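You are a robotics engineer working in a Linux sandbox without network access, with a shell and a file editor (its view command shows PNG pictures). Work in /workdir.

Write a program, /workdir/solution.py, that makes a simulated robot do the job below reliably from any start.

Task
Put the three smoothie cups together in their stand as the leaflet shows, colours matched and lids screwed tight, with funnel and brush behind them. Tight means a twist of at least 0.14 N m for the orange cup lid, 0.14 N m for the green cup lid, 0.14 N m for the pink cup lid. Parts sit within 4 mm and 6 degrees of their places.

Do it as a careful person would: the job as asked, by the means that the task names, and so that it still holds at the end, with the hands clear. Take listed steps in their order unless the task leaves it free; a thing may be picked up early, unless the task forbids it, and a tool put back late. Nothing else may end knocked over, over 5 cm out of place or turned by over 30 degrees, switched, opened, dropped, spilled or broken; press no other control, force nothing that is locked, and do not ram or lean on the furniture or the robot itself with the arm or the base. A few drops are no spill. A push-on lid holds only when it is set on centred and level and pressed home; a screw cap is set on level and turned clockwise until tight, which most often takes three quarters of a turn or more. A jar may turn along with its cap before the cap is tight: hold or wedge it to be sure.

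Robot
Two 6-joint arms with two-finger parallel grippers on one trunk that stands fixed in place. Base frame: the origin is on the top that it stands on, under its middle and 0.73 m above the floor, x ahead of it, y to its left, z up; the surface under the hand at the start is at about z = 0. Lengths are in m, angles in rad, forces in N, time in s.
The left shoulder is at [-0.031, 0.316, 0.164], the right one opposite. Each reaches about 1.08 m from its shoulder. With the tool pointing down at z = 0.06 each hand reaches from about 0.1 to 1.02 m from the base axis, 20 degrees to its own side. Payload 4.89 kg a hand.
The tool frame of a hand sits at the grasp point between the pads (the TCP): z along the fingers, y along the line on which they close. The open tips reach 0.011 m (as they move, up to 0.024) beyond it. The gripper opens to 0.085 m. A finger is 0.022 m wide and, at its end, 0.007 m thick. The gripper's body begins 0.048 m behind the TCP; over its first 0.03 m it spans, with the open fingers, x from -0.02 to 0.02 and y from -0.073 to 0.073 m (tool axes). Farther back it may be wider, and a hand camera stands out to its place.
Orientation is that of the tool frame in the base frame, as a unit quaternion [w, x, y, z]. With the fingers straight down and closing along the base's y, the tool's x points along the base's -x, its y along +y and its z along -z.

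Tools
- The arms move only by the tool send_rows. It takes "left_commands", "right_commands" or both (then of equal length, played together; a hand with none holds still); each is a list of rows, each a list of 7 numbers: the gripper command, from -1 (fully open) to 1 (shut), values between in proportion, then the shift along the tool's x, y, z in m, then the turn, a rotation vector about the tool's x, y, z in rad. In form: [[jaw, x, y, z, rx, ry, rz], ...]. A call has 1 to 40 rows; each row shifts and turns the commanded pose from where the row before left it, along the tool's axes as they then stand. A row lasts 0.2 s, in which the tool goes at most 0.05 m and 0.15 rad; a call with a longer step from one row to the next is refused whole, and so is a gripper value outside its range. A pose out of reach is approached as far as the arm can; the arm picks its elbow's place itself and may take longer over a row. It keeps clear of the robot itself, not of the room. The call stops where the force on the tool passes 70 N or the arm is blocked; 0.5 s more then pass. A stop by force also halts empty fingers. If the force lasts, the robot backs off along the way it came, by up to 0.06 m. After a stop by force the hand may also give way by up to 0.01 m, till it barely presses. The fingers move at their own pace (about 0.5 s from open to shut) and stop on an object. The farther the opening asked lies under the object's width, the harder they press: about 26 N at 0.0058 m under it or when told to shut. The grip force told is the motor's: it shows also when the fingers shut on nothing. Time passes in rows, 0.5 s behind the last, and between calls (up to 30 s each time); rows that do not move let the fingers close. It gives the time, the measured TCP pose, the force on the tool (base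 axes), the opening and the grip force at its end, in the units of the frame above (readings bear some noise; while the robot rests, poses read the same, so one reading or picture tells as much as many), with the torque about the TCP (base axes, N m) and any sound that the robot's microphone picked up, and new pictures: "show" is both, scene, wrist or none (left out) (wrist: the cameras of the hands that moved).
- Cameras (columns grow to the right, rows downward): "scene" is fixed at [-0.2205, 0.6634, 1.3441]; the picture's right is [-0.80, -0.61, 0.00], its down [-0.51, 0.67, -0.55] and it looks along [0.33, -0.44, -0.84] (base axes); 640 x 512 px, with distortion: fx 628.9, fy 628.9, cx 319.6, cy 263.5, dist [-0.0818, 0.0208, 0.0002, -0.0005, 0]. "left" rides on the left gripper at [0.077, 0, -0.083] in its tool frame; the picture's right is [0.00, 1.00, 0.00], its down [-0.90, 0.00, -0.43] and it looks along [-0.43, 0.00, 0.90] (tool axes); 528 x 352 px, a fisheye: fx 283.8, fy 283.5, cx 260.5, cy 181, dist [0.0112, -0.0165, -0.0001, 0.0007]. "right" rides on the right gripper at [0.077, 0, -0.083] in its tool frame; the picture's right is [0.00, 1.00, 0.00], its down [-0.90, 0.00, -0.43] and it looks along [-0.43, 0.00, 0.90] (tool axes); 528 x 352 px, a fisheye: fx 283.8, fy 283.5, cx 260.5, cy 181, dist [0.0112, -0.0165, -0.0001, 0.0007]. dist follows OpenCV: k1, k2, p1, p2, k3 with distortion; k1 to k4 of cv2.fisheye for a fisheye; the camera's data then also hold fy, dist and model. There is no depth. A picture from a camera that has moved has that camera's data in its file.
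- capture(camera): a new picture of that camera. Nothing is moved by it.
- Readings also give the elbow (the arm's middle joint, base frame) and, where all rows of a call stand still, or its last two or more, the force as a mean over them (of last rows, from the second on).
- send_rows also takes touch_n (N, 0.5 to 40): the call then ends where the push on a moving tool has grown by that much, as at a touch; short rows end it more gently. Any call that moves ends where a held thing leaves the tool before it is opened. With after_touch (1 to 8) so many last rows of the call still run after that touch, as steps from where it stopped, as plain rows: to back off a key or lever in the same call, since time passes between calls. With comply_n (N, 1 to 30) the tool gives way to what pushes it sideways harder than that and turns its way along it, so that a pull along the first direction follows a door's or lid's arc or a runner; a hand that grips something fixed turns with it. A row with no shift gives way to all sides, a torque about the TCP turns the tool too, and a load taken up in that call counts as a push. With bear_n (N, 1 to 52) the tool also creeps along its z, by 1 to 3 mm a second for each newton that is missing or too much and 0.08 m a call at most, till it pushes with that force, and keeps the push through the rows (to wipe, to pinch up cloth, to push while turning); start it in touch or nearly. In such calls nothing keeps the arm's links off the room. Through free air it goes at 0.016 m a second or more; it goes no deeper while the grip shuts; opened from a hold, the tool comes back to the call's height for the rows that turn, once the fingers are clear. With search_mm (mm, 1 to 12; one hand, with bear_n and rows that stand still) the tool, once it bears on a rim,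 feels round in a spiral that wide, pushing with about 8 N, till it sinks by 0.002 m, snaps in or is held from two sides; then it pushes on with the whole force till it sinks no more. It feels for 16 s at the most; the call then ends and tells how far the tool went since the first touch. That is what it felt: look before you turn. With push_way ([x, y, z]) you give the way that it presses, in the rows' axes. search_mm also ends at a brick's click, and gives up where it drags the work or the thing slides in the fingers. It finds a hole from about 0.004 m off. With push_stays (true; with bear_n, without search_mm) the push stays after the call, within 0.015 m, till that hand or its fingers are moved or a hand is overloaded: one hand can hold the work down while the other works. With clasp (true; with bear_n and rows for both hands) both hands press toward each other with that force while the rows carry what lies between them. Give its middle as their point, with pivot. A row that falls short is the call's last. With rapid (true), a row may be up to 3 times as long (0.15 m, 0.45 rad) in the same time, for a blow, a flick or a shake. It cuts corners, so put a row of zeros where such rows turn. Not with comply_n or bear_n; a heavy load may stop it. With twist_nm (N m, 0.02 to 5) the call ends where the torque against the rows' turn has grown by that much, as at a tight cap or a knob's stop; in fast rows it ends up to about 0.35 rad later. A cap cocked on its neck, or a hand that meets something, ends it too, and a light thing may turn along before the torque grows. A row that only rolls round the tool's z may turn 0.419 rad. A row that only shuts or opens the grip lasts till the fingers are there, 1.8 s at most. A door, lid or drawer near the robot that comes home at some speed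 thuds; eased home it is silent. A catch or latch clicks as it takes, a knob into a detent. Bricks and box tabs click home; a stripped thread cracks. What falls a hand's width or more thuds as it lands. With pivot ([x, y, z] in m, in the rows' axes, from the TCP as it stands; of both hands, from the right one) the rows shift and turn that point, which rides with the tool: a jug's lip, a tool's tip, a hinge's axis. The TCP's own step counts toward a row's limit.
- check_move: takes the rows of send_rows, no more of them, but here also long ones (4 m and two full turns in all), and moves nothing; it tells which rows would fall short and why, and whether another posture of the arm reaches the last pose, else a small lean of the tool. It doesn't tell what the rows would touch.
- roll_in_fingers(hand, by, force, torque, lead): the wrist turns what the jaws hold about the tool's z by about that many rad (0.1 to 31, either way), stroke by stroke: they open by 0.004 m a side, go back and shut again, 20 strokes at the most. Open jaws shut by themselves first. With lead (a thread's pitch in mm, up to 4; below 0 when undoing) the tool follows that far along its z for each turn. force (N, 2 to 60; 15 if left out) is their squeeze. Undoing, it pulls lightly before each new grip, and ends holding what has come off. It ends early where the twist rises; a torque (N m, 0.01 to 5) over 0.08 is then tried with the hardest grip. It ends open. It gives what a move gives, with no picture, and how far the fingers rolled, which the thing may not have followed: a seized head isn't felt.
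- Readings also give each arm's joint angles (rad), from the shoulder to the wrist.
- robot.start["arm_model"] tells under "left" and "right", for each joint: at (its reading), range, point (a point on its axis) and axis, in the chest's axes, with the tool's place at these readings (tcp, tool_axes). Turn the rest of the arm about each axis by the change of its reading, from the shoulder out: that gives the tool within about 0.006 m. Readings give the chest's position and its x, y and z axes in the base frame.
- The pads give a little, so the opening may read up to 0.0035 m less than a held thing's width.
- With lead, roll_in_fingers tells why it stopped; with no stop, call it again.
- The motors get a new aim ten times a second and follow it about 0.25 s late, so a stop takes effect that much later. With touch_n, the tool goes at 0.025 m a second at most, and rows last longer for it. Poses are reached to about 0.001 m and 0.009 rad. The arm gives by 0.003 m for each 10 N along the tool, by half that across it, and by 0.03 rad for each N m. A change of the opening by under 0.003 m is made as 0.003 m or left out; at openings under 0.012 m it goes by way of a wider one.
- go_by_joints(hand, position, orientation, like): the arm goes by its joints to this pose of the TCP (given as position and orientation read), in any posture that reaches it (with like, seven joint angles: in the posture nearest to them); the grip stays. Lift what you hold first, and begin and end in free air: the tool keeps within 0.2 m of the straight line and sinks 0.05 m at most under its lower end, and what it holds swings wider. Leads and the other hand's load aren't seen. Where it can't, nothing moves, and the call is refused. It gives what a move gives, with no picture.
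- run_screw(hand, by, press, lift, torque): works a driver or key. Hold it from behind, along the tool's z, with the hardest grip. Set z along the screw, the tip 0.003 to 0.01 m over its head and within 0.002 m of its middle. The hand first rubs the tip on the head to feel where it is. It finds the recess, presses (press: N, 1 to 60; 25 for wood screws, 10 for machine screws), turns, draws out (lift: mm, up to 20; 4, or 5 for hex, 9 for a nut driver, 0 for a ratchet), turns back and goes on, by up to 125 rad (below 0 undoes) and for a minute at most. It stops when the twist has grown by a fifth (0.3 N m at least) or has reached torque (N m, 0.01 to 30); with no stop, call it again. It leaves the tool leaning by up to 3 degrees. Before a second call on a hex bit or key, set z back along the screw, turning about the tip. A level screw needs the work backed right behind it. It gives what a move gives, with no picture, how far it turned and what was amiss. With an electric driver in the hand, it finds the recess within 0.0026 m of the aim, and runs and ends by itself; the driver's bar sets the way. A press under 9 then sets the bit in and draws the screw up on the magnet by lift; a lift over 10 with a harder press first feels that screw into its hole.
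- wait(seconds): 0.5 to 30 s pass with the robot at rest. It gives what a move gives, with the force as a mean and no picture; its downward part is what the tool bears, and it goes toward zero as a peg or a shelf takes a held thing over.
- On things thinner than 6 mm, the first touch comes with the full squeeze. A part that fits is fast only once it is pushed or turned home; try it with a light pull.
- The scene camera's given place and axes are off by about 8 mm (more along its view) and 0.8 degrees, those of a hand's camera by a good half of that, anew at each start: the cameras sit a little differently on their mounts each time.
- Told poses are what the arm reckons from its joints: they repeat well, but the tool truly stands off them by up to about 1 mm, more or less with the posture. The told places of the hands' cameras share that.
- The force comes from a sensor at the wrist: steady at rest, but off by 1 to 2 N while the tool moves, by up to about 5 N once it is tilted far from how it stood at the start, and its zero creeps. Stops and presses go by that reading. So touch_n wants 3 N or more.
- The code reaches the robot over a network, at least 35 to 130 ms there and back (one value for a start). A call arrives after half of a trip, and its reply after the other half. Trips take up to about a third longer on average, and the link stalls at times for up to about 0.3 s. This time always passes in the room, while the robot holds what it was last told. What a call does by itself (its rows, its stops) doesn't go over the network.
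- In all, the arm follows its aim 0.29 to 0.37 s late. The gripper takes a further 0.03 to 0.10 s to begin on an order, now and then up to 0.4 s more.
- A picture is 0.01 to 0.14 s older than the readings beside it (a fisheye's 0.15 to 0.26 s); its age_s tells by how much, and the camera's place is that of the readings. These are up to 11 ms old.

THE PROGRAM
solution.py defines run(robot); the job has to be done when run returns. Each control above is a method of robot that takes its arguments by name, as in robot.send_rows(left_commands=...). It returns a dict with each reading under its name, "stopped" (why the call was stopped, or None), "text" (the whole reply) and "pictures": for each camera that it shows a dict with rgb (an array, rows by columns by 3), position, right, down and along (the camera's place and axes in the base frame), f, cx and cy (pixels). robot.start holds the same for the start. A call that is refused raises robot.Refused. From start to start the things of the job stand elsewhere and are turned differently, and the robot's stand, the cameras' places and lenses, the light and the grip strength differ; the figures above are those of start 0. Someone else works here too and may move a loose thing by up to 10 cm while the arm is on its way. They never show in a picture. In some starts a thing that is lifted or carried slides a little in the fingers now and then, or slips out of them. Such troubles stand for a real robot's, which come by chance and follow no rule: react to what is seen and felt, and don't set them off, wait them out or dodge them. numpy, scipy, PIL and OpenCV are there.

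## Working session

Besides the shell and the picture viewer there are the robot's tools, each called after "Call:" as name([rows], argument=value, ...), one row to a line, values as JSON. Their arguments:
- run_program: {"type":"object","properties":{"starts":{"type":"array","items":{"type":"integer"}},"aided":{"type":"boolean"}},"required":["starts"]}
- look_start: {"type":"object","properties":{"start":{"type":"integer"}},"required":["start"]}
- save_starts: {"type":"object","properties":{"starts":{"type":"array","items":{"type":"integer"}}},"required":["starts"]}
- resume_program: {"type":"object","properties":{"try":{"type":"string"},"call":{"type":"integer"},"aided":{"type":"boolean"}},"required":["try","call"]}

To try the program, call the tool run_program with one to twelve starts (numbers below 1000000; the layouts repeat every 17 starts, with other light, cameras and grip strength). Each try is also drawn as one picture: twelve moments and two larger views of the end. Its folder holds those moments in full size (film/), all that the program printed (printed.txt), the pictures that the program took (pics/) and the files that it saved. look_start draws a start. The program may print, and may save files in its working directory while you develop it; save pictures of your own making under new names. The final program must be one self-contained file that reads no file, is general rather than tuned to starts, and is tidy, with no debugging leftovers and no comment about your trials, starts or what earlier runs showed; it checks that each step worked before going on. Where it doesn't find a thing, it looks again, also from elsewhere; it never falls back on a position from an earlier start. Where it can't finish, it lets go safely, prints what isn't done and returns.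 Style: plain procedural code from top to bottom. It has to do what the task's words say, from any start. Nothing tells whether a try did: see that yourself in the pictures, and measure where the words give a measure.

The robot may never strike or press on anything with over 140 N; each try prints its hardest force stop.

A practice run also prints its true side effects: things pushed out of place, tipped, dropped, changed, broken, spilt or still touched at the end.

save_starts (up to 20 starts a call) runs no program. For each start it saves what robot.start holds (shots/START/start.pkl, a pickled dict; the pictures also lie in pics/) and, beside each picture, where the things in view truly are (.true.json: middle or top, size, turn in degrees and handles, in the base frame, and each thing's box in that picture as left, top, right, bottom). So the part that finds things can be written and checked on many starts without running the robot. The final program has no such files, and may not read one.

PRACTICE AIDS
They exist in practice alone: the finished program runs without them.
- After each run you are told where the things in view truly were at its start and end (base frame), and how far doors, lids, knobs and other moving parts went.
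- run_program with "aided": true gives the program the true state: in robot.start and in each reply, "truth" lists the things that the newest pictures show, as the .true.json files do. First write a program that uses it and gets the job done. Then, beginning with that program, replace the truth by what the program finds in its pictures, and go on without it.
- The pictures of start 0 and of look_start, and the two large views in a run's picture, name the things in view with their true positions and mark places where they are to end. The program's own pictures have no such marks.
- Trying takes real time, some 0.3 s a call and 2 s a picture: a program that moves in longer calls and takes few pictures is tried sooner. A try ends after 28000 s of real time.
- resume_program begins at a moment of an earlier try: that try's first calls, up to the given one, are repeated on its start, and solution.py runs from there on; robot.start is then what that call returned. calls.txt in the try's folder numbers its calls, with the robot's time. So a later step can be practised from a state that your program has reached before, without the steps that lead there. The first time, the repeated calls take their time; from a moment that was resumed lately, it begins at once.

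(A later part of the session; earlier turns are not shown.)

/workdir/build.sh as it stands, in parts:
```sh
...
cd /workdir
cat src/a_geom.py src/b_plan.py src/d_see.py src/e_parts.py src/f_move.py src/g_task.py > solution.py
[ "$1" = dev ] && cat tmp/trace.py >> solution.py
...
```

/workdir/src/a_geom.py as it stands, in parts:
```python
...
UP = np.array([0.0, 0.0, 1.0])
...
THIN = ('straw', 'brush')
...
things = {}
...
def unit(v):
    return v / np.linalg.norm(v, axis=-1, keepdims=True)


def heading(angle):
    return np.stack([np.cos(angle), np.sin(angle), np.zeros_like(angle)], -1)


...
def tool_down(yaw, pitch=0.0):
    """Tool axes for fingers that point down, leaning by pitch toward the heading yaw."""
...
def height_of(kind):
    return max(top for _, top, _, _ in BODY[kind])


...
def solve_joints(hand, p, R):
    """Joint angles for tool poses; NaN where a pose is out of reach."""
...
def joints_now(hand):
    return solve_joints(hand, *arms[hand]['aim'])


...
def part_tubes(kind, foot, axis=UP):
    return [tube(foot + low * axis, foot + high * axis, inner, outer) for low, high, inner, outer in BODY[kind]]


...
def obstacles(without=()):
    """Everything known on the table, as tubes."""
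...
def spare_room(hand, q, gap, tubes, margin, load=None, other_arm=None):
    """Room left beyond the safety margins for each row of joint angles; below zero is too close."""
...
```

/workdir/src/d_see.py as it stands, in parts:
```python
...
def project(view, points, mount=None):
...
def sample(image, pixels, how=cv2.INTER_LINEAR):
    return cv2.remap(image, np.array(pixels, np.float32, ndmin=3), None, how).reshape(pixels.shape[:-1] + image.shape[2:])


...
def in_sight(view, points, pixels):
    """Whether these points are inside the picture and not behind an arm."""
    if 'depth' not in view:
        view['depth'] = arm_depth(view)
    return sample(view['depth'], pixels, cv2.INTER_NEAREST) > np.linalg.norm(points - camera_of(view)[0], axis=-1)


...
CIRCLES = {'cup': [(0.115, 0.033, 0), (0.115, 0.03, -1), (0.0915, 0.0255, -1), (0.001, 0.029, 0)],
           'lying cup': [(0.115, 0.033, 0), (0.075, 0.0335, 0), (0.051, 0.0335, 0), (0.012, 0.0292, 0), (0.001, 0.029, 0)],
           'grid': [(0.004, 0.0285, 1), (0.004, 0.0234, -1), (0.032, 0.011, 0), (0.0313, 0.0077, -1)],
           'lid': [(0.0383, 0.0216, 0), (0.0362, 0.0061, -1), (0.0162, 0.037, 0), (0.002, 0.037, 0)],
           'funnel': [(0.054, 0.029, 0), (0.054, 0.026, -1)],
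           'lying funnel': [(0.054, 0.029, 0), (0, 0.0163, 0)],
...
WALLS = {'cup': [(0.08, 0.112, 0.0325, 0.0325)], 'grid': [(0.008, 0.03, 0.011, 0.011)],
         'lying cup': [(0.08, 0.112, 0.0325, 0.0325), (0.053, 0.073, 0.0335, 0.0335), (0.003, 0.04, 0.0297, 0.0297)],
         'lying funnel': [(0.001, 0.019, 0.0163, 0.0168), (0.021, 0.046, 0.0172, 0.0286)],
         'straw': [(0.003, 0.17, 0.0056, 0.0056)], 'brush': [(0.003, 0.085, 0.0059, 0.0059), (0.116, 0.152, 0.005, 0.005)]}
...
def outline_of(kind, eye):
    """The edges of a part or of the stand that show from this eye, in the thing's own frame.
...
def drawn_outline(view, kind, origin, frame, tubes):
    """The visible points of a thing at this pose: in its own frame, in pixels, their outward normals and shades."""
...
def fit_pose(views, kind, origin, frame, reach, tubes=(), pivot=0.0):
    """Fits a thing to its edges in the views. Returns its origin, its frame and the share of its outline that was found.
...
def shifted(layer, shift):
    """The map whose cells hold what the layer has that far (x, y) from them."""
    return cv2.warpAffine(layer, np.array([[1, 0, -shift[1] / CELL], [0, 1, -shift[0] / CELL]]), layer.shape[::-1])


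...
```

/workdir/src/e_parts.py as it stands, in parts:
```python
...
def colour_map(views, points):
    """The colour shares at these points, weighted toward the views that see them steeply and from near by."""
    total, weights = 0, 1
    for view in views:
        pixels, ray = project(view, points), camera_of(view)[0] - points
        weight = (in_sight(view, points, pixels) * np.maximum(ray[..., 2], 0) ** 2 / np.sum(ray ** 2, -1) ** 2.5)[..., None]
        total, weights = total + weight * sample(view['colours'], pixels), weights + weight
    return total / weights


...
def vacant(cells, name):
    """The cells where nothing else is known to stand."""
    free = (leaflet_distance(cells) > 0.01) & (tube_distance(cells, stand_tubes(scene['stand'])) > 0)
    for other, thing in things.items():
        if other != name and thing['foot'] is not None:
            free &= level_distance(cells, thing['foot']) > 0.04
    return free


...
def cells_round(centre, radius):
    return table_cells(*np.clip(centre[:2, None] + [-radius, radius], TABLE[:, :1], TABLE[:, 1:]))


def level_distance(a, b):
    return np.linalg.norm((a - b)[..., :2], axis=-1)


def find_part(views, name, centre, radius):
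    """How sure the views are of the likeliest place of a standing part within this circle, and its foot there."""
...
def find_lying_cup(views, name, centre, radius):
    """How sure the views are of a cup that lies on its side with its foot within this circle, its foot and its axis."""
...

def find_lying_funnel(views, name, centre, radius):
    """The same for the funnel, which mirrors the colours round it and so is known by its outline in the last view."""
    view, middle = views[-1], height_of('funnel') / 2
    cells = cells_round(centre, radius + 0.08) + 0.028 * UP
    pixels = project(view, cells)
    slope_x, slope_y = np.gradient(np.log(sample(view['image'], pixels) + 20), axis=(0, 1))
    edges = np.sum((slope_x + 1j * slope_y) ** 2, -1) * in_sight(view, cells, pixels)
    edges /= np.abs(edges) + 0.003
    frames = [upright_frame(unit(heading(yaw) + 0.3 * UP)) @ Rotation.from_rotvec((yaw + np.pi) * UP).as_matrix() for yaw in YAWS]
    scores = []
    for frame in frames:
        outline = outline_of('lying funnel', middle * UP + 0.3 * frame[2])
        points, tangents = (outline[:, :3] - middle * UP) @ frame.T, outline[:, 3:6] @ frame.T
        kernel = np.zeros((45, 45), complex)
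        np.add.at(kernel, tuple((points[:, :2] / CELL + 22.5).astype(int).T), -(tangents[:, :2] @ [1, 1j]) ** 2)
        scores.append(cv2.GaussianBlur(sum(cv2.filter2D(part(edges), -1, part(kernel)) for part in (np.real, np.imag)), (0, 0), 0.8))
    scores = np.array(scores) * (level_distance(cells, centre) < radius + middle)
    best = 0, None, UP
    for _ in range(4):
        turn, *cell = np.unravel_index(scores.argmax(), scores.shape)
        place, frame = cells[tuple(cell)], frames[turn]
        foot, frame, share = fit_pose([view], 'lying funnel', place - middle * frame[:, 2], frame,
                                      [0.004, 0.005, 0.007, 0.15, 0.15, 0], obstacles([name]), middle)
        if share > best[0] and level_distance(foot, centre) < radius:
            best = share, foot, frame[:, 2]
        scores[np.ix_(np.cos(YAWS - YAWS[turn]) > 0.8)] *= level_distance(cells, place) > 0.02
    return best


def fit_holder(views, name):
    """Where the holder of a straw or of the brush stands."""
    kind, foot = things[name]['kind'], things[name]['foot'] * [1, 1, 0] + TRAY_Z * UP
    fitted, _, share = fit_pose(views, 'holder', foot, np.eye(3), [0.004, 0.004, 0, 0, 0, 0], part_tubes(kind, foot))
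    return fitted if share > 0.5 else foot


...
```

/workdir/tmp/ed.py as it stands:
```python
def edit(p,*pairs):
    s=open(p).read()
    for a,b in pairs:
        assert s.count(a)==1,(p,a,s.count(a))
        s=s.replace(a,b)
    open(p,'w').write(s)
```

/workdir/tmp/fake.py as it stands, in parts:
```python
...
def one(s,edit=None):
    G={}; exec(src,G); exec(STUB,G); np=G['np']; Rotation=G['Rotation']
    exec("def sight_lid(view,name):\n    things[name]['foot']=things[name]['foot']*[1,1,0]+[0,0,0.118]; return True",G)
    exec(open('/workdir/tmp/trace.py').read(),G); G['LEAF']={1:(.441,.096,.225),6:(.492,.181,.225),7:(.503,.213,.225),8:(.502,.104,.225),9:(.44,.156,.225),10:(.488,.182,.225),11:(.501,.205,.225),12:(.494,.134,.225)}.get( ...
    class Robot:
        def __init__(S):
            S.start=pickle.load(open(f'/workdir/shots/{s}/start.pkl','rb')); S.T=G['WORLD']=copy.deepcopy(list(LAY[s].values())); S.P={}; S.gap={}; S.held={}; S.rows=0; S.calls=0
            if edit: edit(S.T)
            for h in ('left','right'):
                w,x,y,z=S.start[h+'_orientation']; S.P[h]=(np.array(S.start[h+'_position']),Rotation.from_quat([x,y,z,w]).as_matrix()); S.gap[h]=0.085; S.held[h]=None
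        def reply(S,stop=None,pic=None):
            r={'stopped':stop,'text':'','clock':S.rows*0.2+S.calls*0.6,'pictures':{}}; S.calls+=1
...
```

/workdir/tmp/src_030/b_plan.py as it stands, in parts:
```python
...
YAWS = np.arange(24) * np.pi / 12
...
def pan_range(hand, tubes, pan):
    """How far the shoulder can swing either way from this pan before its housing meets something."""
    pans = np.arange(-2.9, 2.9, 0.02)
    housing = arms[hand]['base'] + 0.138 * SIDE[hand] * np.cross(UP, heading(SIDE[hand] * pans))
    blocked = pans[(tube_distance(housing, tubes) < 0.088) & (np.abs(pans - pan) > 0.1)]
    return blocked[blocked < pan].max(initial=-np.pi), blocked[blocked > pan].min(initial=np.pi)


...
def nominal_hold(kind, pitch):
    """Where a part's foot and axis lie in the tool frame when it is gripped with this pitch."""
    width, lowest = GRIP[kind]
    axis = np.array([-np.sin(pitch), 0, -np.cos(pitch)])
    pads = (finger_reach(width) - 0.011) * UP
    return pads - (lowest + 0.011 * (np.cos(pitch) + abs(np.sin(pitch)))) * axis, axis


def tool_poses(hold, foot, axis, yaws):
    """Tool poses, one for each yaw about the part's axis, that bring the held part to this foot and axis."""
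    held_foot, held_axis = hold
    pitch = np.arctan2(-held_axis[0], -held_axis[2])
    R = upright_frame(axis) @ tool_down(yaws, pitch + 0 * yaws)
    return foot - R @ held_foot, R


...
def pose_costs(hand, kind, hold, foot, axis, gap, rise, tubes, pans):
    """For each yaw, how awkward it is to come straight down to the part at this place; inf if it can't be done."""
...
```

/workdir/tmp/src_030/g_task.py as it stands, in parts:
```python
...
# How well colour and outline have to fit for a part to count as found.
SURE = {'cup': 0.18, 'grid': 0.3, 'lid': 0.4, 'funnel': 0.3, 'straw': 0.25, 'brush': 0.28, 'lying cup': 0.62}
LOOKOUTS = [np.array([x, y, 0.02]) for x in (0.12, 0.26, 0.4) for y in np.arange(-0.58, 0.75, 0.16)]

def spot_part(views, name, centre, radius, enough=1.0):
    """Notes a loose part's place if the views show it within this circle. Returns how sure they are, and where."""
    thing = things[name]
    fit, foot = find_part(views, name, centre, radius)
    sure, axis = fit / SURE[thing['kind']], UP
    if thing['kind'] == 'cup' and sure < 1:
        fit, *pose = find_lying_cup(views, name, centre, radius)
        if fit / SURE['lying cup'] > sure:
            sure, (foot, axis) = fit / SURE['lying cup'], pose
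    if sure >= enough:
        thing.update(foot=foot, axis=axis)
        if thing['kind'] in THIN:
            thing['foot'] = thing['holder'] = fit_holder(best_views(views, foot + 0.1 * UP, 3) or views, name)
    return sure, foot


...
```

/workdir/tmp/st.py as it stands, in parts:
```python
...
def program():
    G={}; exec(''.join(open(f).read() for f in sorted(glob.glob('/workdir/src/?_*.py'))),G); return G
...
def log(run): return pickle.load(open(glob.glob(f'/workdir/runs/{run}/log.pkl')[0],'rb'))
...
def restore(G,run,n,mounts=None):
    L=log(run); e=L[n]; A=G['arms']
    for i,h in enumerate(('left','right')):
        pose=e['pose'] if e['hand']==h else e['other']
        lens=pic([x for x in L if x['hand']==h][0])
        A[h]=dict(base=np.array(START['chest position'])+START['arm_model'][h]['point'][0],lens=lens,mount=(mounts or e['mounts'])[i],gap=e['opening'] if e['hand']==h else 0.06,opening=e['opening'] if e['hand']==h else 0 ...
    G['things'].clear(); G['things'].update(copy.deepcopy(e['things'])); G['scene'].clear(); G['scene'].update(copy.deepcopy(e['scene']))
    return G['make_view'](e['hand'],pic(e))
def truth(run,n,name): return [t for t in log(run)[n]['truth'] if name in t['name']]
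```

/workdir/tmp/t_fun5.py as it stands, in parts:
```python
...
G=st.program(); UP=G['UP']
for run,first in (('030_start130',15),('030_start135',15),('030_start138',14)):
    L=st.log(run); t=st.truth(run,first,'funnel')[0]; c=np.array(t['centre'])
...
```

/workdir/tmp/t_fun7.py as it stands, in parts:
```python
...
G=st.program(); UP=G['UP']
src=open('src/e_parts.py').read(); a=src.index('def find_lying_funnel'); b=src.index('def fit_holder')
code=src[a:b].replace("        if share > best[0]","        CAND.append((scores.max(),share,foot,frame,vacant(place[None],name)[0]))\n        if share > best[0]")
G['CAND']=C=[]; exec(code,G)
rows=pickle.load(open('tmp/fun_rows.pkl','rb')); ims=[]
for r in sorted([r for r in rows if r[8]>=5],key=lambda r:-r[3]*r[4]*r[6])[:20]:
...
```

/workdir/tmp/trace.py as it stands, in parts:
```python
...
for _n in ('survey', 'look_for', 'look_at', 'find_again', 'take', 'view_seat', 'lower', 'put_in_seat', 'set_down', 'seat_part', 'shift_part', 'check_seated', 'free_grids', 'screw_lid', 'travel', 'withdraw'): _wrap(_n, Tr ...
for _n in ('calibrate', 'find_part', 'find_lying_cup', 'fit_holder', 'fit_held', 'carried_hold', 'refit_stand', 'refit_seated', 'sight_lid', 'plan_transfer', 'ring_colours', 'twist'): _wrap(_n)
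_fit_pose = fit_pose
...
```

View /workdir/tmp/fun_d.png

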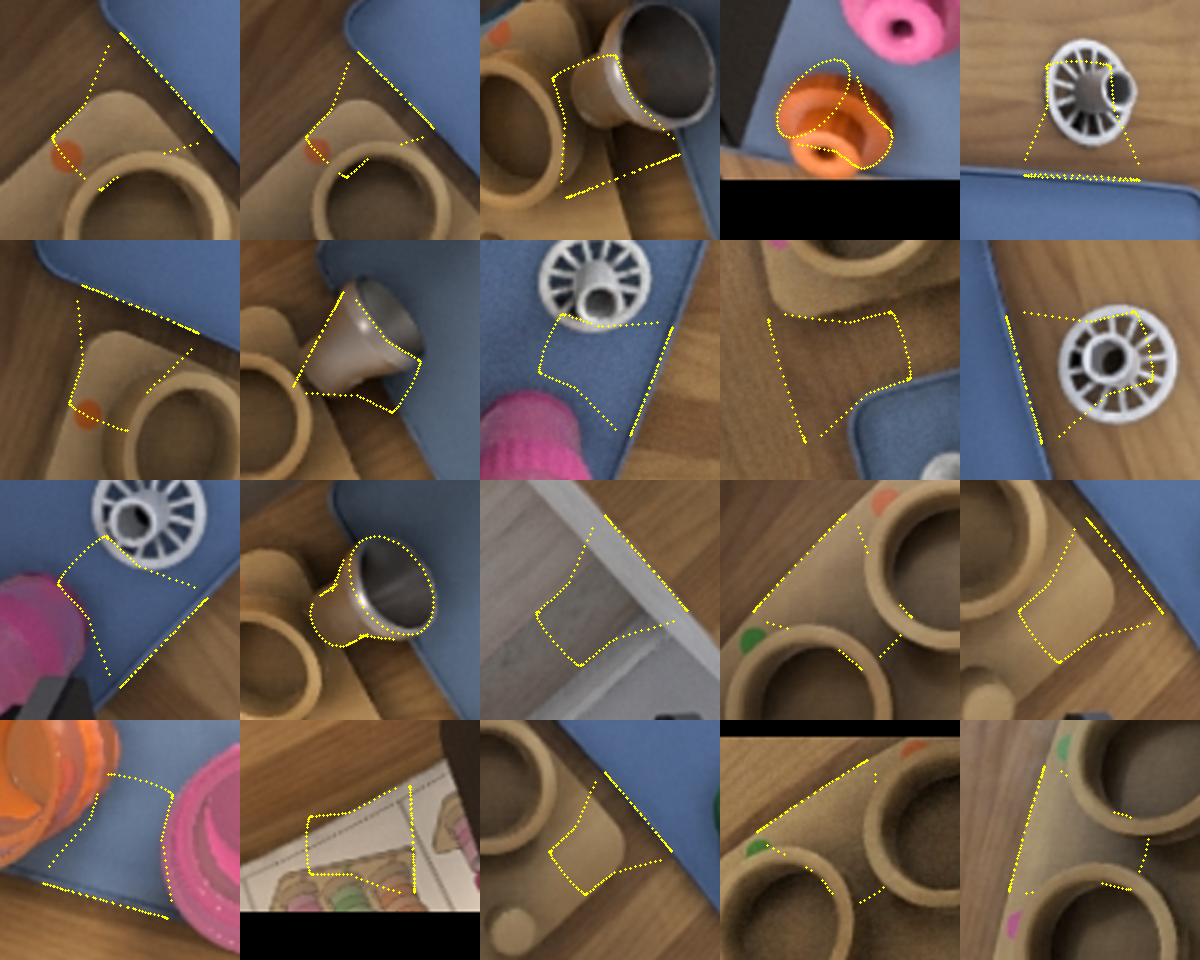

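```bash
cd /workdir && cat > tmp/e33.py <<'E'
import sys; sys.path.insert(0,'/workdir/tmp')
s=open('src/e_parts.py').read(); a=s.index('def find_lying_funnel'); b=s.index('def fit_holder')
s=s[:a]+'''def stretch_masks(points):
    """Which of the funnel's outline points lie on each of its four side walls, and which on its two ends."""
    z = points[:, 2]
    walls = [(z > low - 1e-4) & (z < high + 1e-4) & (points[:, 1] * side > 0)
             for low, high, _, _ in WALLS['lying funnel'] for side in (-1, 1)]
    return walls, [z == height for height, _, _ in CIRCLES['lying funnel']]


def wall_map(view, cells, frames):
    """For each of these frames and each cell, how clearly the view shows the sides of the funnel lying there."""
    pixels, middle = project(view, cells), height_of('funnel') / 2 * UP
    slope_x, slope_y = np.gradient(np.log(sample(view['image'], pixels) + 20), axis=(0, 1))
    edges = np.sum((slope_x + 1j * slope_y) ** 2, -1) * in_sight(view, cells, pixels)
    edges /= np.abs(edges) + 0.003
    scores = np.ones((len(frames), *edges.shape))
    for score, frame in zip(scores, frames):
        outline = outline_of('lying funnel', middle + 0.3 * frame[2])
        for wall in stretch_masks(outline)[0]:
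            along = outline[wall, 3:6][0] @ frame[:2].T @ [1, 1j]
            layer = cv2.GaussianBlur(np.maximum(-np.real(edges / along ** 2), 0), (0, 0), 0.7)
            score *= np.mean([shifted(layer, frame @ (point - middle)) for point in outline[wall, :3][::3]], 0)
    return scores


def funnel_clearness(view, foot, frame):
    """How clearly every stretch of the lying funnel's outline shows as an edge that runs its way."""
    points, pixels, normals, _ = drawn_outline(view, 'lying funnel', foot, frame, ())
    if not len(points):
        return 0
    across, along = (np.linalg.norm(sample(view['image'], pixels + way) - sample(view['image'], pixels - way), axis=1)
                     for way in (1.3 * normals, 1.3 * normals[:, ::-1] * [1, -1]))
    clear = np.maximum(across - along, 0) / (across + 8)
    return np.prod([clear[mask].sum() / max(mask.sum(), 6) for masks in stretch_masks(points) for mask in masks]) ** (1 / 6)


def find_lying_funnel(views, name, centre, radius):
    """The same for the funnel, which mirrors the colours round it and so is known by its outline in the last view."""
    view, middle = views[-1], height_of('funnel') / 2
    cells = cells_round(centre, radius + 0.08) + 0.028 * UP
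    frames = tool_down(YAWS, 0 * YAWS + np.pi / 2 + 0.28)
    scores = wall_map(view, cells, frames) * (level_distance(cells, centre) < radius + middle)
    best = 0, None, UP
    for _ in range(4):
        turn, *cell = np.unravel_index(scores.argmax(), scores.shape)
        place, frame = cells[tuple(cell)], frames[turn]
        foot, frame, share = fit_pose([view], 'lying funnel', place - middle * frame[:, 2], frame,
                                      [0.004, 0.005, 0.009, 0.15, 0.15, 0], obstacles([name]), middle)
        sure = share * funnel_clearness(view, foot, frame)
        if sure > best[0] and level_distance(foot, centre) < radius:
            best = sure, foot, frame[:, 2]
        scores[np.cos(YAWS - YAWS[turn]) > 0.8] *= level_distance(cells, place) > 0.02
    return best


'''+s[b:]
open('src/e_parts.py','w').write(s)
E
python3 tmp/e33.py && cat > tmp/t_fun6.py <<'E'
import sys,time,pickle; sys.path.insert(0,'/workdir/tmp')
import st, numpy as np
G=st.program(); UP=G['UP']
src=open('src/e_parts.py').read(); a=src.index('def find_lying_funnel'); b=src.index('def fit_holder')
code=src[a:b].replace("        if sure > best[0]","        CAND.append((scores.max()**0.25,share,foot,frame,sure))\n        if sure > best[0]")
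G['CAND']=C=[]; exec(code,G)
rows=[]; missed=[]
for run,first in (('030_start130',15),('030_start135',15),('030_start138',14)):
    L=st.log(run); t=st.truth(run,first,'funnel')[0]; c=np.array(t['centre'])
    for n in range(first,len(L)):
        v=st.restore(G,run,n); eye,ax=G['camera_of'](v); look=eye-ax[:,2]*eye[2]/ax[2,2]
        t0=time.time(); C.clear(); G['find_lying_funnel']([v],'funnel',look,0.22); dt=time.time()-t0
        for rank,(sc,s,f,fr,sure) in enumerate(C):
            err=np.linalg.norm(f+0.027*fr[:,2]-c)*1000
            rows.append((run[-3:],n,rank,sc,s,sure/max(s,1e-6),sure,0,err,np.degrees(np.arccos(G['unit'](eye-f)[2]))))
        if G['visible'](v,c+0.03*G['heading'](G['YAWS']),()).mean()>0.8 and G['level_distance'](look,c)<0.2 and min(r[8] for r in rows[-4:])>6: missed.append((run[-3:],n,int(np.degrees(np.arccos(G['unit'](eye-c)[2])))))
pickle.dump(rows,open('tmp/fun_rows.pkl','wb')); print(dt,'missed',missed)
F='%s %d r%d tmpl %.2f share %.2f clear %.2f sure %.2f %d err %.0f ang %.0f'
print('TRUE'); [print(F%r) for r in rows if r[8]<6]
print('FALSE'); [print(F%r) for r in sorted([r for r in rows if r[8]>=6],key=lambda r:-r[6])[:12]]
E
OMP_NUM_THREADS=1 python3 tmp/t_fun6.py
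```

```text
0.6714468002319336 missed [('130', 15, 27), ('130', 20, 22), ('130', 32, 20), ('135', 37, 20), ('135', 38, 23), ('135', 39, 21), ('138', 14, 8), ('138', 16, 15), ('138', 18, 38), ('138', 41, 26)]
TRUE
130 16 r1 tmpl 0.81 share 0.80 clear 0.59 sure 0.47 0 err 1 ang 16
130 17 r1 tmpl 0.84 share 0.73 clear 0.61 sure 0.45 0 err 1 ang 18
130 18 r0 tmpl 0.82 share 0.83 clear 0.66 sure 0.55 0 err 3 ang 16
130 21 r2 tmpl 0.81 share 0.83 clear 0.67 sure 0.56 0 err 2 ang 18
130 33 r3 tmpl 0.82 share 0.84 clear 0.64 sure 0.54 0 err 2 ang 4
135 15 r1 tmpl 0.80 share 0.83 clear 0.69 sure 0.57 0 err 1 ang 1
135 16 r3 tmpl 0.78 share 0.78 clear 0.65 sure 0.51 0 err 2 ang 5
135 20 r0 tmpl 0.91 share 0.90 clear 0.65 sure 0.59 0 err 2 ang 28
135 34 r1 tmpl 0.81 share 0.88 clear 0.67 sure 0.59 0 err 2 ang 24
135 43 r2 tmpl 0.81 share 0.88 clear 0.55 sure 0.48 0 err 4 ang 28
138 15 r0 tmpl 0.82 share 0.76 clear 0.59 sure 0.45 0 err 3 ang 13
138 17 r0 tmpl 0.87 share 0.72 clear 0.69 sure 0.49 0 err 2 ang 21
138 39 r2 tmpl 0.86 share 0.88 clear 0.64 sure 0.56 0 err 3 ang 7
138 40 r0 tmpl 0.82 share 0.80 clear 0.60 sure 0.48 0 err 2 ang 16
138 45 r0 tmpl 0.90 share 0.87 clear 0.65 sure 0.57 0 err 4 ang 12
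FALSE
138 16 r0 tmpl 0.95 share 0.90 clear 0.68 sure 0.61 0 err 8 ang 12
130 23 r3 tmpl 0.80 share 0.91 clear 0.44 sure 0.40 0 err 226 ang 12
138 16 r3 tmpl 0.80 share 0.88 clear 0.40 sure 0.35 0 err 218 ang 30
135 38 r2 tmpl 0.77 share 0.67 clear 0.50 sure 0.33 0 err 26 ang 27
138 17 r3 tmpl 0.76 share 0.85 clear 0.39 sure 0.33 0 err 275 ang 28
135 22 r1 tmpl 0.85 share 0.68 clear 0.46 sure 0.31 0 err 404 ang 26
130 17 r3 tmpl 0.82 share 0.79 clear 0.39 sure 0.31 0 err 228 ang 24
138 45 r3 tmpl 0.79 share 0.64 clear 0.48 sure 0.31 0 err 127 ang 4
135 26 r2 tmpl 0.78 share 0.61 clear 0.50 sure 0.30 0 err 207 ang 29
135 17 r0 tmpl 0.87 share 0.63 clear 0.47 sure 0.29 0 err 304 ang 29
135 18 r3 tmpl 0.75 share 0.59 clear 0.47 sure 0.28 0 err 25 ang 32
138 26 r1 tmpl 0.84 share 0.70 clear 0.39 sure 0.27 0 err 478 ang 29
```

```bash
cd /workdir && cat > tmp/t_fun8.py <<'E'
import sys,time,pickle; sys.path.insert(0,'/workdir/tmp')
import st, numpy as np, cv2
G=st.program(); UP=G['UP']; globals().update({k:G[k] for k in ('project','sample','in_sight','outline_of','stretch_masks','shifted','YAWS','tool_down','level_distance','cells_round','vacant')})
def wm(view,cells,frames,k,ends,blur):
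    pixels, middle = project(view, cells), 0.027 * UP
    sx, sy = np.gradient(np.log(sample(view['image'], pixels) + 20), axis=(0, 1))
    edges = np.sum((sx + 1j * sy) ** 2, -1) * in_sight(view, cells, pixels)
    edges /= np.abs(edges) + k
    scores = np.ones((len(frames), *edges.shape))
    for score, frame in zip(scores, frames):
        outline = outline_of('lying funnel', middle + 0.3 * frame[2])
        for wall in stretch_masks(outline)[0]:
            along = outline[wall, 3:6][0] @ frame[:2].T @ [1, 1j]
            layer = cv2.GaussianBlur(np.maximum(-np.real(edges / along ** 2), 0), (0, 0), blur)
            score *= np.mean([shifted(layer, frame @ (point - middle)) for point in outline[wall, :3][::3]], 0)
        if ends:
            along = frame[:2,1] @ [1,1j]
            layer = cv2.dilate(cv2.GaussianBlur(np.maximum(-np.real(edges / along ** 2), 0), (0, 0), blur),np.ones((ends,ends)))
            for z,r in ((0,0.012),(0.054,0.022)):
                score *= np.mean([shifted(layer, frame @ np.array([0,v,z-0.027])) for v in np.linspace(-r,r,4)], 0)
    return scores
data=[]
for run,first in (('030_start130',15),('030_start135',15),('030_start138',14)):
    L=st.log(run); t=st.truth(run,first,'funnel')[0]; c=np.array(t['centre'])
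    for n in range(first,len(L)):
        v=st.restore(G,run,n); eye,ax=G['camera_of'](v); look=eye-ax[:,2]*eye[2]/ax[2,2]
        if G['visible'](v,c+0.03*G['heading'](G['YAWS']),()).mean()>0.8 and G['level_distance'](look,c)<0.2: data.append((run,n,c,look))
frames = tool_down(YAWS, 0 * YAWS + np.pi / 2 + 0.28)
for k,ends,blur in ((0.003,0,0.7),(0.02,0,0.7),(0.06,0,0.7),(0.02,3,0.7),(0.06,3,0.7),(0.02,5,0.7),(0.02,3,0.4),(0.02,3,1.0)):
    out=[]
    for run,n,c,look in data:
        v=st.restore(G,run,n); cells=cells_round(look,0.3)+0.028*UP
        sc=wm(v,cells,frames,k,ends,blur)*(level_distance(cells,look)<0.247)
        r='-'
        for i in range(9):
            turn,*cell=np.unravel_index(sc.argmax(),sc.shape); place=cells[tuple(cell)]
            if level_distance(place,c)<0.01 and frames[turn][:,2]@{'0':[-.5,.83,.23],'5':[-.13,.9,.41],'8':[-.15,.95,.25]}[run[-1]]>0.93: r=str(i); break
            sc[np.cos(YAWS-YAWS[turn])>0.8]*=level_distance(cells,place)>0.02
        out.append(r)
    print(k,ends,blur,''.join(out))
print([(d[0][-3:],d[1]) for d in data])
E
OMP_NUM_THREADS=1 python3 tmp/t_fun8.py
```

```text
0.003 0 0.7 511042-3131-8724000-2060
0.02 0 0.7 ---261-1041-4262100-00-0
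0.06 0 0.7 ---7-3-4265-13-4300-00-2
0.02 3 0.7 --00-000000-2170000-0010
0.06 3 0.7 --07-300000--060000-0010
0.02 5 0.7 --00-00000012050000-0010
0.02 3 0.4 0000-0001-011150000-0000
0.02 3 1.0 --01-000000--180000-0010
[('130', 15), ('130', 16), ('130', 17), ('130', 18), ('130', 20), ('130', 21), ('130', 32), ('130', 33), ('135', 15), ('135', 16), ('135', 34), ('135', 37), ('135', 38), ('135', 39), ('135', 43), ('138', 14), ('138', 15), ('138', 16), ('138', 17), ('138', 18), ('138', 39), ('138', 40), ('138', 41), ('138', 45)]
```

```bash
cd /workdir && cat > tmp/e34.py <<'E'
import sys; sys.path.insert(0,'/workdir/tmp')
from ed import edit
s=open('src/e_parts.py').read(); a=s.index('def stretch_masks'); b=s.index('def fit_holder')
s=s[:a]+'''def profile_map(view, cells, frames):
    """For each of these frames and each cell, how clearly the view shows the profile of the funnel lying there."""
    pixels, middle = project(view, cells), height_of('funnel') / 2 * UP
    slope_x, slope_y = np.gradient(np.log(sample(view['image'], pixels) + 20), axis=(0, 1))
    edges = np.sum((slope_x + 1j * slope_y) ** 2, -1) * in_sight(view, cells, pixels)
    edges /= np.abs(edges) + 0.012
    lines = [([0, side * narrow, low], [0, side * wide, high], 1)
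             for low, high, narrow, wide in WALLS['lying funnel'] for side in (-1, 1)]
    lines += [([0, -0.75 * radius, z], [0, 0.75 * radius, z], 3) for z, radius, _ in CIRCLES['lying funnel']]
    scores = np.ones((len(frames), *edges.shape))
    for score, frame in zip(scores, frames):
        for start, end, width in lines:
            points = (np.linspace(start, end, 4) - middle) @ frame.T
            along = unit(points[1, :2] - points[0, :2]) @ [1, 1j]
            layer = cv2.dilate(np.maximum(-np.real(edges / along ** 2), 0), np.ones((width, width)))
            score *= np.mean([shifted(layer, point) for point in points], 0)
    return scores


def profile_clearness(view, foot, frame):
    """How clearly all of the lying funnel's walls and ends show as edges that run their way."""
    points, pixels, normals, _ = drawn_outline(view, 'lying funnel', foot, frame, ())
    if not len(points):
        return 0
    across, along = (np.linalg.norm(sample(view['image'], pixels + way) - sample(view['image'], pixels - way), axis=1)
                     for way in (1.3 * normals, 1.3 * normals[:, ::-1] * [1, -1]))
    clear, z = np.maximum(across - along, 0) / (across + 8), points[:, 2]
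    lines = [(z >= low) & (z <= high) & (side * points[:, 1] > 0) for low, high, _, _ in WALLS['lying funnel'] for side in (-1, 1)]
    lines += [z == height for height, _, _ in CIRCLES['lying funnel']]
    return np.prod([clear[line].sum() / max(line.sum(), 6) for line in lines]) ** (1 / len(lines))


def find_lying_funnel(views, name, centre, radius):
    """The same as for a cup; but the funnel mirrors the colours round it, and is known by its profile in the last view."""
    view, middle = views[-1], height_of('funnel') / 2
    cells = cells_round(centre, radius + 0.08) + 0.028 * UP
    frames = tool_down(YAWS, 0 * YAWS + np.pi / 2 + 0.28)
    scores = profile_map(view, cells, frames) * (level_distance(cells, centre) < radius + middle)
    best = 0, None, UP
    for _ in range(4):
        turn, *cell = np.unravel_index(scores.argmax(), scores.shape)
        place, frame = cells[tuple(cell)], frames[turn]
        foot, frame, share = fit_pose([view], 'lying funnel', place - middle * frame[:, 2], frame,
                                      [0.002, 0.005, 0.009, 0.15, 0.15, 0], obstacles([name]), middle)
        sure = share * profile_clearness(view, foot, frame)
        if sure > best[0] and level_distance(foot, centre) < radius:
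            best = sure, foot, frame[:, 2]
        scores[np.cos(YAWS - YAWS[turn]) > 0.8] *= level_distance(cells, place) > 0.02
    return best


'''+s[b:]
open('src/e_parts.py','w').write(s)
E
python3 tmp/e34.py && sed -i 's/scores.max()\*\*0.25/scores.max()**(1\/6)/' tmp/t_fun6.py && OMP_NUM_THREADS=1 python3 tmp/t_fun6.py
```

```text
0.7185239791870117 missed [('130', 20, 22), ('138', 18, 38)]
TRUE
130 15 r0 tmpl 0.63 share 0.86 clear 0.62 sure 0.53 0 err 2 ang 22
130 16 r0 tmpl 0.63 share 0.80 clear 0.59 sure 0.47 0 err 1 ang 16
130 17 r0 tmpl 0.70 share 0.75 clear 0.60 sure 0.45 0 err 1 ang 18
130 18 r0 tmpl 0.60 share 0.69 clear 0.63 sure 0.44 0 err 2 ang 15
130 21 r0 tmpl 0.62 share 0.83 clear 0.67 sure 0.55 0 err 2 ang 18
130 32 r0 tmpl 0.62 share 0.66 clear 0.46 sure 0.30 0 err 6 ang 20
130 33 r0 tmpl 0.71 share 0.87 clear 0.64 sure 0.56 0 err 2 ang 4
135 15 r1 tmpl 0.57 share 0.84 clear 0.69 sure 0.58 0 err 2 ang 1
135 16 r1 tmpl 0.55 share 0.78 clear 0.65 sure 0.51 0 err 4 ang 5
135 20 r0 tmpl 0.67 share 0.74 clear 0.60 sure 0.44 0 err 3 ang 27
135 34 r0 tmpl 0.68 share 0.88 clear 0.67 sure 0.59 0 err 3 ang 24
135 37 r0 tmpl 0.53 share 0.81 clear 0.60 sure 0.48 0 err 4 ang 22
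135 38 r1 tmpl 0.54 share 0.74 clear 0.68 sure 0.51 0 err 3 ang 27
135 39 r1 tmpl 0.59 share 0.75 clear 0.69 sure 0.51 0 err 4 ang 24
135 43 r3 tmpl 0.48 share 0.86 clear 0.55 sure 0.47 0 err 4 ang 28
138 14 r0 tmpl 0.60 share 0.85 clear 0.60 sure 0.51 0 err 2 ang 10
138 15 r0 tmpl 0.62 share 0.74 clear 0.59 sure 0.44 0 err 2 ang 13
138 16 r0 tmpl 0.72 share 0.79 clear 0.66 sure 0.52 0 err 1 ang 11
138 17 r0 tmpl 0.67 share 0.77 clear 0.70 sure 0.54 0 err 2 ang 21
138 39 r0 tmpl 0.72 share 0.89 clear 0.64 sure 0.57 0 err 2 ang 7
138 40 r0 tmpl 0.61 share 0.77 clear 0.60 sure 0.47 0 err 1 ang 16
138 41 r0 tmpl 0.58 share 0.82 clear 0.56 sure 0.45 0 err 1 ang 27
138 45 r0 tmpl 0.73 share 0.82 clear 0.65 sure 0.53 0 err 2 ang 12
FALSE
130 23 r2 tmpl 0.48 share 0.91 clear 0.44 sure 0.40 0 err 225 ang 12
130 25 r1 tmpl 0.48 share 0.64 clear 0.51 sure 0.33 0 err 225 ang 34
130 23 r1 tmpl 0.49 share 0.59 clear 0.51 sure 0.30 0 err 232 ang 13
138 14 r2 tmpl 0.50 share 0.75 clear 0.39 sure 0.29 0 err 120 ang 17
135 26 r1 tmpl 0.51 share 0.63 clear 0.46 sure 0.29 0 err 142 ang 29
135 15 r0 tmpl 0.59 share 0.63 clear 0.45 sure 0.29 0 err 11 ang 6
135 18 r1 tmpl 0.55 share 0.57 clear 0.48 sure 0.28 0 err 24 ang 31
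138 21 r0 tmpl 0.61 share 0.62 clear 0.44 sure 0.27 0 err 332 ang 23
135 15 r3 tmpl 0.50 share 0.57 clear 0.47 sure 0.27 0 err 222 ang 31
135 34 r2 tmpl 0.53 share 0.56 clear 0.48 sure 0.27 0 err 124 ang 33
130 22 r1 tmpl 0.54 share 0.79 clear 0.33 sure 0.26 0 err 151 ang 9
138 14 r1 tmpl 0.51 share 0.58 clear 0.44 sure 0.26 0 err 148 ang 21
```

```bash
cd /workdir && cat > tmp/e35.py <<'E'
import sys; sys.path.insert(0,'/workdir/tmp')
from ed import edit
edit('src/e_parts.py',
("[0.002, 0.005, 0.009, 0.15, 0.15, 0], obstacles([name]), middle)","[0.002, 0.005, 0.009, 0.15, 0.15, 0], (), middle)"),
("sure = share * profile_clearness(view, foot, frame)\n","sure = share * profile_clearness(view, foot, frame) ** 2\n"),
("def find_lying_funnel(views, name, centre, radius):","def find_lying_funnel(view, centre, radius):"),
("    view, middle = views[-1], height_of('funnel') / 2\n","    middle = height_of('funnel') / 2\n"),
("and is known by its profile in the last view.","and so is known by its profile."))
edit('src/g_task.py',
("'brush': 0.28, 'lying cup': 0.62}","'brush': 0.28,\n        'lying cup': 0.62, 'lying funnel': 0.22}"),
("""    thing = things[name]
    fit, foot = find_part(views, name, centre, radius)
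    sure, axis = fit / SURE[thing['kind']], UP
    if thing['kind'] == 'cup' and sure < 1:
        fit, *pose = find_lying_cup(views, name, centre, radius)
        if fit / SURE['lying cup'] > sure:
            sure, (foot, axis) = fit / SURE['lying cup'], pose
    if sure >= enough:
        thing.update(foot=foot, axis=axis)
        if thing['kind'] in THIN:
""","""    thing, kind = things[name], things[name]['kind']
    fit, foot = find_part(views, name, centre, radius)
    sure, axis = fit / SURE[kind], UP
    if kind in ('cup', 'funnel') and sure < 1:
        fit, *pose = find_lying_cup(views, name, centre, radius) if kind == 'cup' else find_lying_funnel(views[-1], centre, radius)
        if fit / SURE['lying ' + kind] > sure:
            sure, (foot, axis) = fit / SURE['lying ' + kind], pose
    if sure >= enough:
        thing.update(foot=foot, axis=axis)
        if kind in THIN:
"""))
edit('tmp/trace.py',("'find_lying_cup', ","'find_lying_cup', 'find_lying_funnel', "))
E
python3 tmp/e35.py && grep -n "lying" tmp/fake.py; cat > tmp/t_fun9.py <<'E'
import sys,time,glob,os; sys.path.insert(0,'/workdir/tmp')
import st, numpy as np
G=st.program(); UP=G['UP']
res=[]
for d in sorted(glob.glob('runs/027_*')+glob.glob('runs/025_*'))[int(sys.argv[1])::2]:
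    run=os.path.basename(d); L=st.log(run)
    first=[n for n,e in enumerate(L) if not e['tag'].startswith('survey')][0]
    for n in range(first-6,first+4):
        v=st.restore(G,run,n,L[first]['mounts']); eye,ax=G['camera_of'](v); look=eye-ax[:,2]*eye[2]/ax[2,2]
        s,f,a=G['find_lying_funnel'](v,look,0.22); t=st.truth(run,first,'funnel')
        res.append((round(s,3),run,n, f is not None and t and round(G['level_distance'](f,np.array(t[0]['centre'])),3)))
print(len(res),sum(r[0]>0.12 for r in res),sorted(res,key=lambda r:-r[0])[:6])
E
export OMP_NUM_THREADS=1; (timeout 400 python3 tmp/t_fun9.py 0 & timeout 400 python3 tmp/t_fun9.py 1; wait)
cat > tmp/t_fun10.py <<'E'
import sys,time; sys.path.insert(0,'/workdir/tmp')
import st, numpy as np
G=st.program(); UP=G['UP']
for run,n in (('030_start130',16),('030_start135',16),('030_start138',15)):
    v=st.restore(G,run,n); G['scene']['floor']=0
    first=[e for e in st.log(run) if all(t['foot'] is not None for t in e['things'].values())][0]
    for k,t in G['things'].items(): t.setdefault('home',first['things'][k]['foot'])
    c=np.array(st.truth(run,n,'funnel')[0]['centre'])
    print(run,G['spot_part']([v],'funnel',c,0.13),G['things']['funnel']['axis'])
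    for spot in G['free_spots']('funnel'):
        o=G['transfer_options']('funnel',spot,0,G['obstacles'](['funnel'])); print(spot.round(3),len(o),o[:2]); print(G['plan_transfer']('funnel',spot,0)[0])
    o=G['transfer_options']('funnel',G['seat_of']('funnel'),0.027,G['obstacles'](['funnel'])); print('direct',len(o),o[:2])
E
python3 tmp/t_fun10.py | sed 's/np.float64//g' | cut -c1-250
```

```text
26:def find_lying_cup(views,name,centre,radius): return 0,None,UP
120 26 [(np.float64(0.178), '027_start125', 20, np.float64(0.199)), (np.float64(0.161), '027_start121', 6, np.float64(0.262)), (np.float64(0.159), '027_start119', 9, np.float64(0.17)), (np.float64(0.157), '025_start109', 9, np.float64(0.184)), (np.float64(0.149), '025_start117', 9, np.float64(0.18)), (np.float64(0.147), '025_start115', 6, np.float64(0.305))]
120 24 [(np.float64(0.181), '027_start122', 6, np.float64(0.243)), (np.float64(0.177), '025_start116', 6, np.float64(0.274)), (np.float64(0.162), '027_start124', 6, np.float64(0.272)), (np.float64(0.157), '027_start120', 6, np.float64(0.278)), (np.float64(0.156), '027_start124', 9, np.float64(0.182)), (np.float64(0.152), '027_start122', 9, np.float64(0.151))]
030_start130 ((1.309081305460015), array([0.26172956, 0.45012799, 0.02329469])) [-0.49868109  0.84501279  0.19305585]
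[0.288 0.402 0.005] 0 []
None
direct 0 []
030_start135 ((1.548111377967471), array([0.21692126, 0.25127238, 0.01785703])) [-0.13382649  0.9032455   0.40772299]
[0.233 0.322 0.005] 3 [((1.8779367433926362), 'right', 1.0, (1.832595714594046), (2.0943951023931953)), ((1.9237453067569996), 'right', -1.0, (4.974188368183839), (5.235987755982989))]
('right', 1.0, (1.832595714594046), (2.0943951023931953))
direct 4 [((1.8119829186177976), 'right', 1.0, (1.832595714594046), (2.356194490192345)), ((1.8738442137959754), 'right', -1.0, (4.974188368183839), (5.497787143782138))]
030_start138 ((1.249142515249297), array([0.27588454, 0.13310799, 0.02355104])) [-0.16827308  0.95519274  0.24349742]
[0.25  0.215 0.005] 5 [((1.3931218596888308), 'right', 0.75, (1.832595714594046), (1.3089969389957472)), ((1.5126060757973043), 'right', -0.75, (4.974188368183839), (5.759586531581287))]
('right', 0.75, (1.832595714594046), (1.3089969389957472))
direct 7 [((1.40965312954936), 'right', 0.75, (1.832595714594046), (0.2617993877991494)), ((1.4691621033815117), 'right', -0.75, (4.974188368183839), (0.5235987755982988))]
```

```bash
cd /workdir && cat > tmp/t_fun11.py <<'E'
import sys,time; sys.path.insert(0,'/workdir/tmp')
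import st, numpy as np
G=st.program(); UP=G['UP']; globals().update({k:G[k] for k in ('nominal_hold','pose_costs','pick_gap','hover_rise','release_gap','obstacles','things','pan_range','joints_now','heading','unit')})
run,n='030_start130',16
v=st.restore(G,run,n); G['scene']['floor']=0
c=np.array(st.truth(run,n,'funnel')[0]['centre'])
G['spot_part']([v],'funnel',c,0.13); th=things['funnel']
for k,t in things.items(): print(k,t['foot'].round(3),end='; ')
print()
for label,tubes in (('all',obstacles(['funnel'])),('no grid',obstacles(['funnel','first grid'])),('none',[])):
  for hand in G['HANDS']:
    pans=pan_range(hand,tubes,joints_now(hand)[0]); s=''
    for pitch in (0.5,-0.5,0.6,-0.6,)+G['LYING_PITCHES']:
        hold=nominal_hold('funnel',pitch)
        take=pose_costs(hand,'funnel',hold,th['foot'],th['axis'],0.08,0.09,tubes,pans)
        give=pose_costs(hand,'funnel',hold,np.array([0.288,0.402,0.005]),UP,0.07,0.046,tubes,pans)
        s+=' %.2f:%d/%d'%(pitch,np.isfinite(take).sum(),np.isfinite(give).sum())
    print(label,hand,s)
# coverage over headings at several places
for c in ([0.247,0.473,0.029],[0.25,0.3,0.028],[0.33,0.35,0.028],[0.27,0.16,0.028]):
    s=''
    for a in np.arange(12)*np.pi/6:
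        axis=unit(heading(np.array(a))+0.25*UP); foot=np.array(c)-0.027*axis; ok=[]
        for hand in G['HANDS']:
            for pitch in G['LYING_PITCHES']:
                hold=nominal_hold('funnel',pitch)
                if np.isfinite(pose_costs(hand,'funnel',hold,foot,axis,0.08,0.09,[],(-4,4))).any() and np.isfinite(pose_costs(hand,'funnel',hold,np.array([0.288,0.402,0.005]),UP,0.07,0.046,[],(-4,4))).any(): ok.append(1)
        s+=' %d'%len(ok)
    print(c,s)
E
OMP_NUM_THREADS=1 python3 tmp/t_fun11.py
```

```text
orange lid [ 0.31  -0.231  0.   ]; green lid [ 0.325 -0.022  0.005]; pink lid [ 0.385 -0.134  0.005]; orange straw [ 0.221 -0.015  0.005]; green straw [ 0.211 -0.154  0.005]; pink straw [ 0.216 -0.084  0.005]; orange cup [0.405 0.515 0.005]; green cup [0.421 0.416 0.005]; pink cup [0.392 0.621 0.005]; brush [ 0.206 -0.224  0.005]; funnel [0.262 0.45  0.023]; first grid [0.305 0.495 0.005]; second grid [0.305 0.626 0.005]; third grid [0.145 0.585 0.   ]; 
all left  0.50:0/5 -0.50:0/9 0.60:0/5 -0.60:0/9 0.75:0/5 -0.75:0/8 1.00:0/2 -1.00:0/5 1.25:0/0 -1.25:0/1 1.50:0/0 -1.50:0/0
all right  0.50:0/8 -0.50:0/7 0.60:0/8 -0.60:0/7 0.75:0/7 -0.75:0/5 1.00:0/2 -1.00:0/3 1.25:0/0 -1.25:0/0 1.50:0/0 -1.50:0/0
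no grid left  0.50:0/5 -0.50:0/9 0.60:0/5 -0.60:0/9 0.75:0/5 -0.75:0/8 1.00:0/2 -1.00:0/5 1.25:0/0 -1.25:0/1 1.50:0/0 -1.50:0/0
no grid right  0.50:0/8 -0.50:0/7 0.60:0/8 -0.60:0/7 0.75:0/7 -0.75:0/5 1.00:0/2 -1.00:0/3 1.25:0/0 -1.25:0/0 1.50:0/0 -1.50:0/0
none left  0.50:0/7 -0.50:0/11 0.60:0/6 -0.60:0/11 0.75:0/6 -0.75:0/12 1.00:0/5 -1.00:0/12 1.25:0/0 -1.25:0/9 1.50:0/0 -1.50:0/7
none right  0.50:0/9 -0.50:0/7 0.60:0/9 -0.60:0/7 0.75:0/8 -0.75:0/6 1.00:0/8 -1.00:0/6 1.25:0/0 -1.25:0/0 1.50:0/0 -1.50:0/0
[0.247, 0.473, 0.029]  4 2 2 0 0 0 0 0 0 4 4 8
[0.25, 0.3, 0.028]  6 6 1 0 0 0 2 4 2 8 8 7
[0.33, 0.35, 0.028]  6 2 5 4 1 1 3 5 3 9 9 9
[0.27, 0.16, 0.028]  9 10 8 6 6 6 4 8 8 10 10 6
```

```bash
cd /workdir && cat > tmp/t_fun12.py <<'E'
import sys,time; sys.path.insert(0,'/workdir/tmp')
import st, numpy as np
np.set_printoptions(precision=3,suppress=True,linewidth=200)
G=st.program(); UP=G['UP']; globals().update({k:G[k] for k in ('nominal_hold','tool_poses','solve_joints','spare_room','part_tubes','obstacles','things','YAWS','heading','unit')})
run,n='030_start130',16
v=st.restore(G,run,n); G['scene']['floor']=0
c=np.array(st.truth(run,n,'funnel')[0]['centre'])
G['spot_part']([v],'funnel',c,0.13); th=things['funnel']
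for hand in G['HANDS']:
  for pitch in (0.75,-0.75,1.0,-1.0,1.25,-1.25,1.5,-1.5,1.75,-1.75):
    hold=nominal_hold('funnel',pitch); p,R=tool_poses(hold,th['foot'],th['axis'],YAWS)
    for i in np.flatnonzero((np.abs(R[:,2,1])<0.14)&(R[:,2,2]<-0.5)):
        q=solve_joints(hand,p[i]+np.linspace(0,0.09,4)[:,None]*UP,R[i])
        print(hand,pitch,R[i][:,2],q[0],q[-1,2].round(2),spare_room(hand,q,0.08,[],0.001),spare_room(hand,q,0.08,obstacles(['funnel']),0.001).min().round(3),spare_room(hand,q,0.08,part_tubes('funnel',th['foot'],th['axis']),0.001).min().round(3))
E
OMP_NUM_THREADS=1 python3 tmp/t_fun12.py
```

```text
left 0.75 [ 0.304 -0.502 -0.81 ] [-1.753 -0.528  2.753  1.63   1.362  0.281] 2.55 [-0.055 -0.047 -0.05  -0.063] -0.063 -0.063
left -0.75 [ 0.304 -0.502 -0.81 ] [-1.753 -0.528  2.753  1.63   1.362 -2.86 ] 2.55 [-1. -1. -1. -1.] -1.0 -1.0
left 1.0 [ 0.194 -0.313 -0.93 ] [-1.619 -0.799  2.793  1.662  1.391  0.451] 2.57 [-1.    -0.045 -0.047 -0.053] -1.0 -1.0
left -1.0 [ 0.194 -0.313 -0.93 ] [-1.619 -0.799  2.793  1.662  1.391 -2.69 ] 2.57 [-1.    -0.038 -0.047 -0.053] -1.0 -1.0
left 1.25 [ 0.072 -0.104 -0.992] [-1.363 -0.923  2.831  1.821  1.479  0.734] 2.61 [-1.    -0.029 -0.035 -0.037] -1.0 -1.0
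left -1.25 [ 0.072 -0.104 -0.992] [-1.363 -0.923  2.831  1.821  1.479 -2.408] 2.61 [-1.    -0.028 -0.035 -0.037] -1.0 -1.0
left 1.5 [-0.054  0.111 -0.992] [-0.982 -0.784  2.86   2.138  1.678  1.117] 2.64 [-1.    -1.    -0.053 -0.061] -1.0 -1.0
left -1.5 [-0.054  0.111 -0.992] [-0.982 -0.784  2.86   2.138  1.678 -2.025] 2.64 [-1.    -1.    -0.053 -0.061] -1.0 -1.0
left 1.75 [-0.177  0.319 -0.931] [-0.598 -0.483  2.843  2.395  1.943  1.499] 2.64 [-1.    -1.    -0.006 -0.003] -1.0 -1.0
left -1.75 [-0.177  0.319 -0.931] [-0.598 -0.483  2.843  2.395  1.943 -1.643] 2.64 [-1.    -1.    -0.006 -0.003] -1.0 -1.0
right 0.75 [ 0.304 -0.502 -0.81 ] [ 1.347    nan    nan    nan  1.99  -0.648] nan [-1. -1. -1. -1.] -1.0 -1.0
right -0.75 [ 0.304 -0.502 -0.81 ] [1.347   nan   nan   nan 1.99  2.494] nan [-1. -1. -1. -1.] -1.0 -1.0
right 1.0 [ 0.194 -0.313 -0.93 ] [ 1.31     nan    nan    nan  1.842 -0.754] nan [-1. -1. -1. -1.] -1.0 -1.0
right -1.0 [ 0.194 -0.313 -0.93 ] [1.31    nan   nan   nan 1.842 2.387] nan [-1. -1. -1. -1.] -1.0 -1.0
right 1.25 [ 0.072 -0.104 -0.992] [ 1.263    nan    nan    nan  1.671 -0.834] nan [-1. -1. -1. -1.] -1.0 -1.0
right -1.25 [ 0.072 -0.104 -0.992] [1.263   nan   nan   nan 1.671 2.307] nan [-1. -1. -1. -1.] -1.0 -1.0
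right 1.5 [-0.054  0.111 -0.992] [ 1.21   1.254  0.376  1.715  1.481 -0.889] nan [-0.036 -0.036 -1.    -1.   ] -1.0 -1.0
right -1.5 [-0.054  0.111 -0.992] [1.21  1.254 0.376 1.715 1.481 2.252] nan [-0.036 -0.036 -1.    -1.   ] -1.0 -1.0
right 1.75 [-0.177  0.319 -0.931] [ 1.152  1.092  0.781  2.105  1.275 -0.918] 0.68 [-0.004 -0.001  0.001  0.003] -0.004 -0.004
right -1.75 [-0.177  0.319 -0.931] [1.152 1.092 0.781 2.105 1.275 2.224] 0.68 [-0.004 -0.001  0.001  0.003] -0.004 -0.004
```

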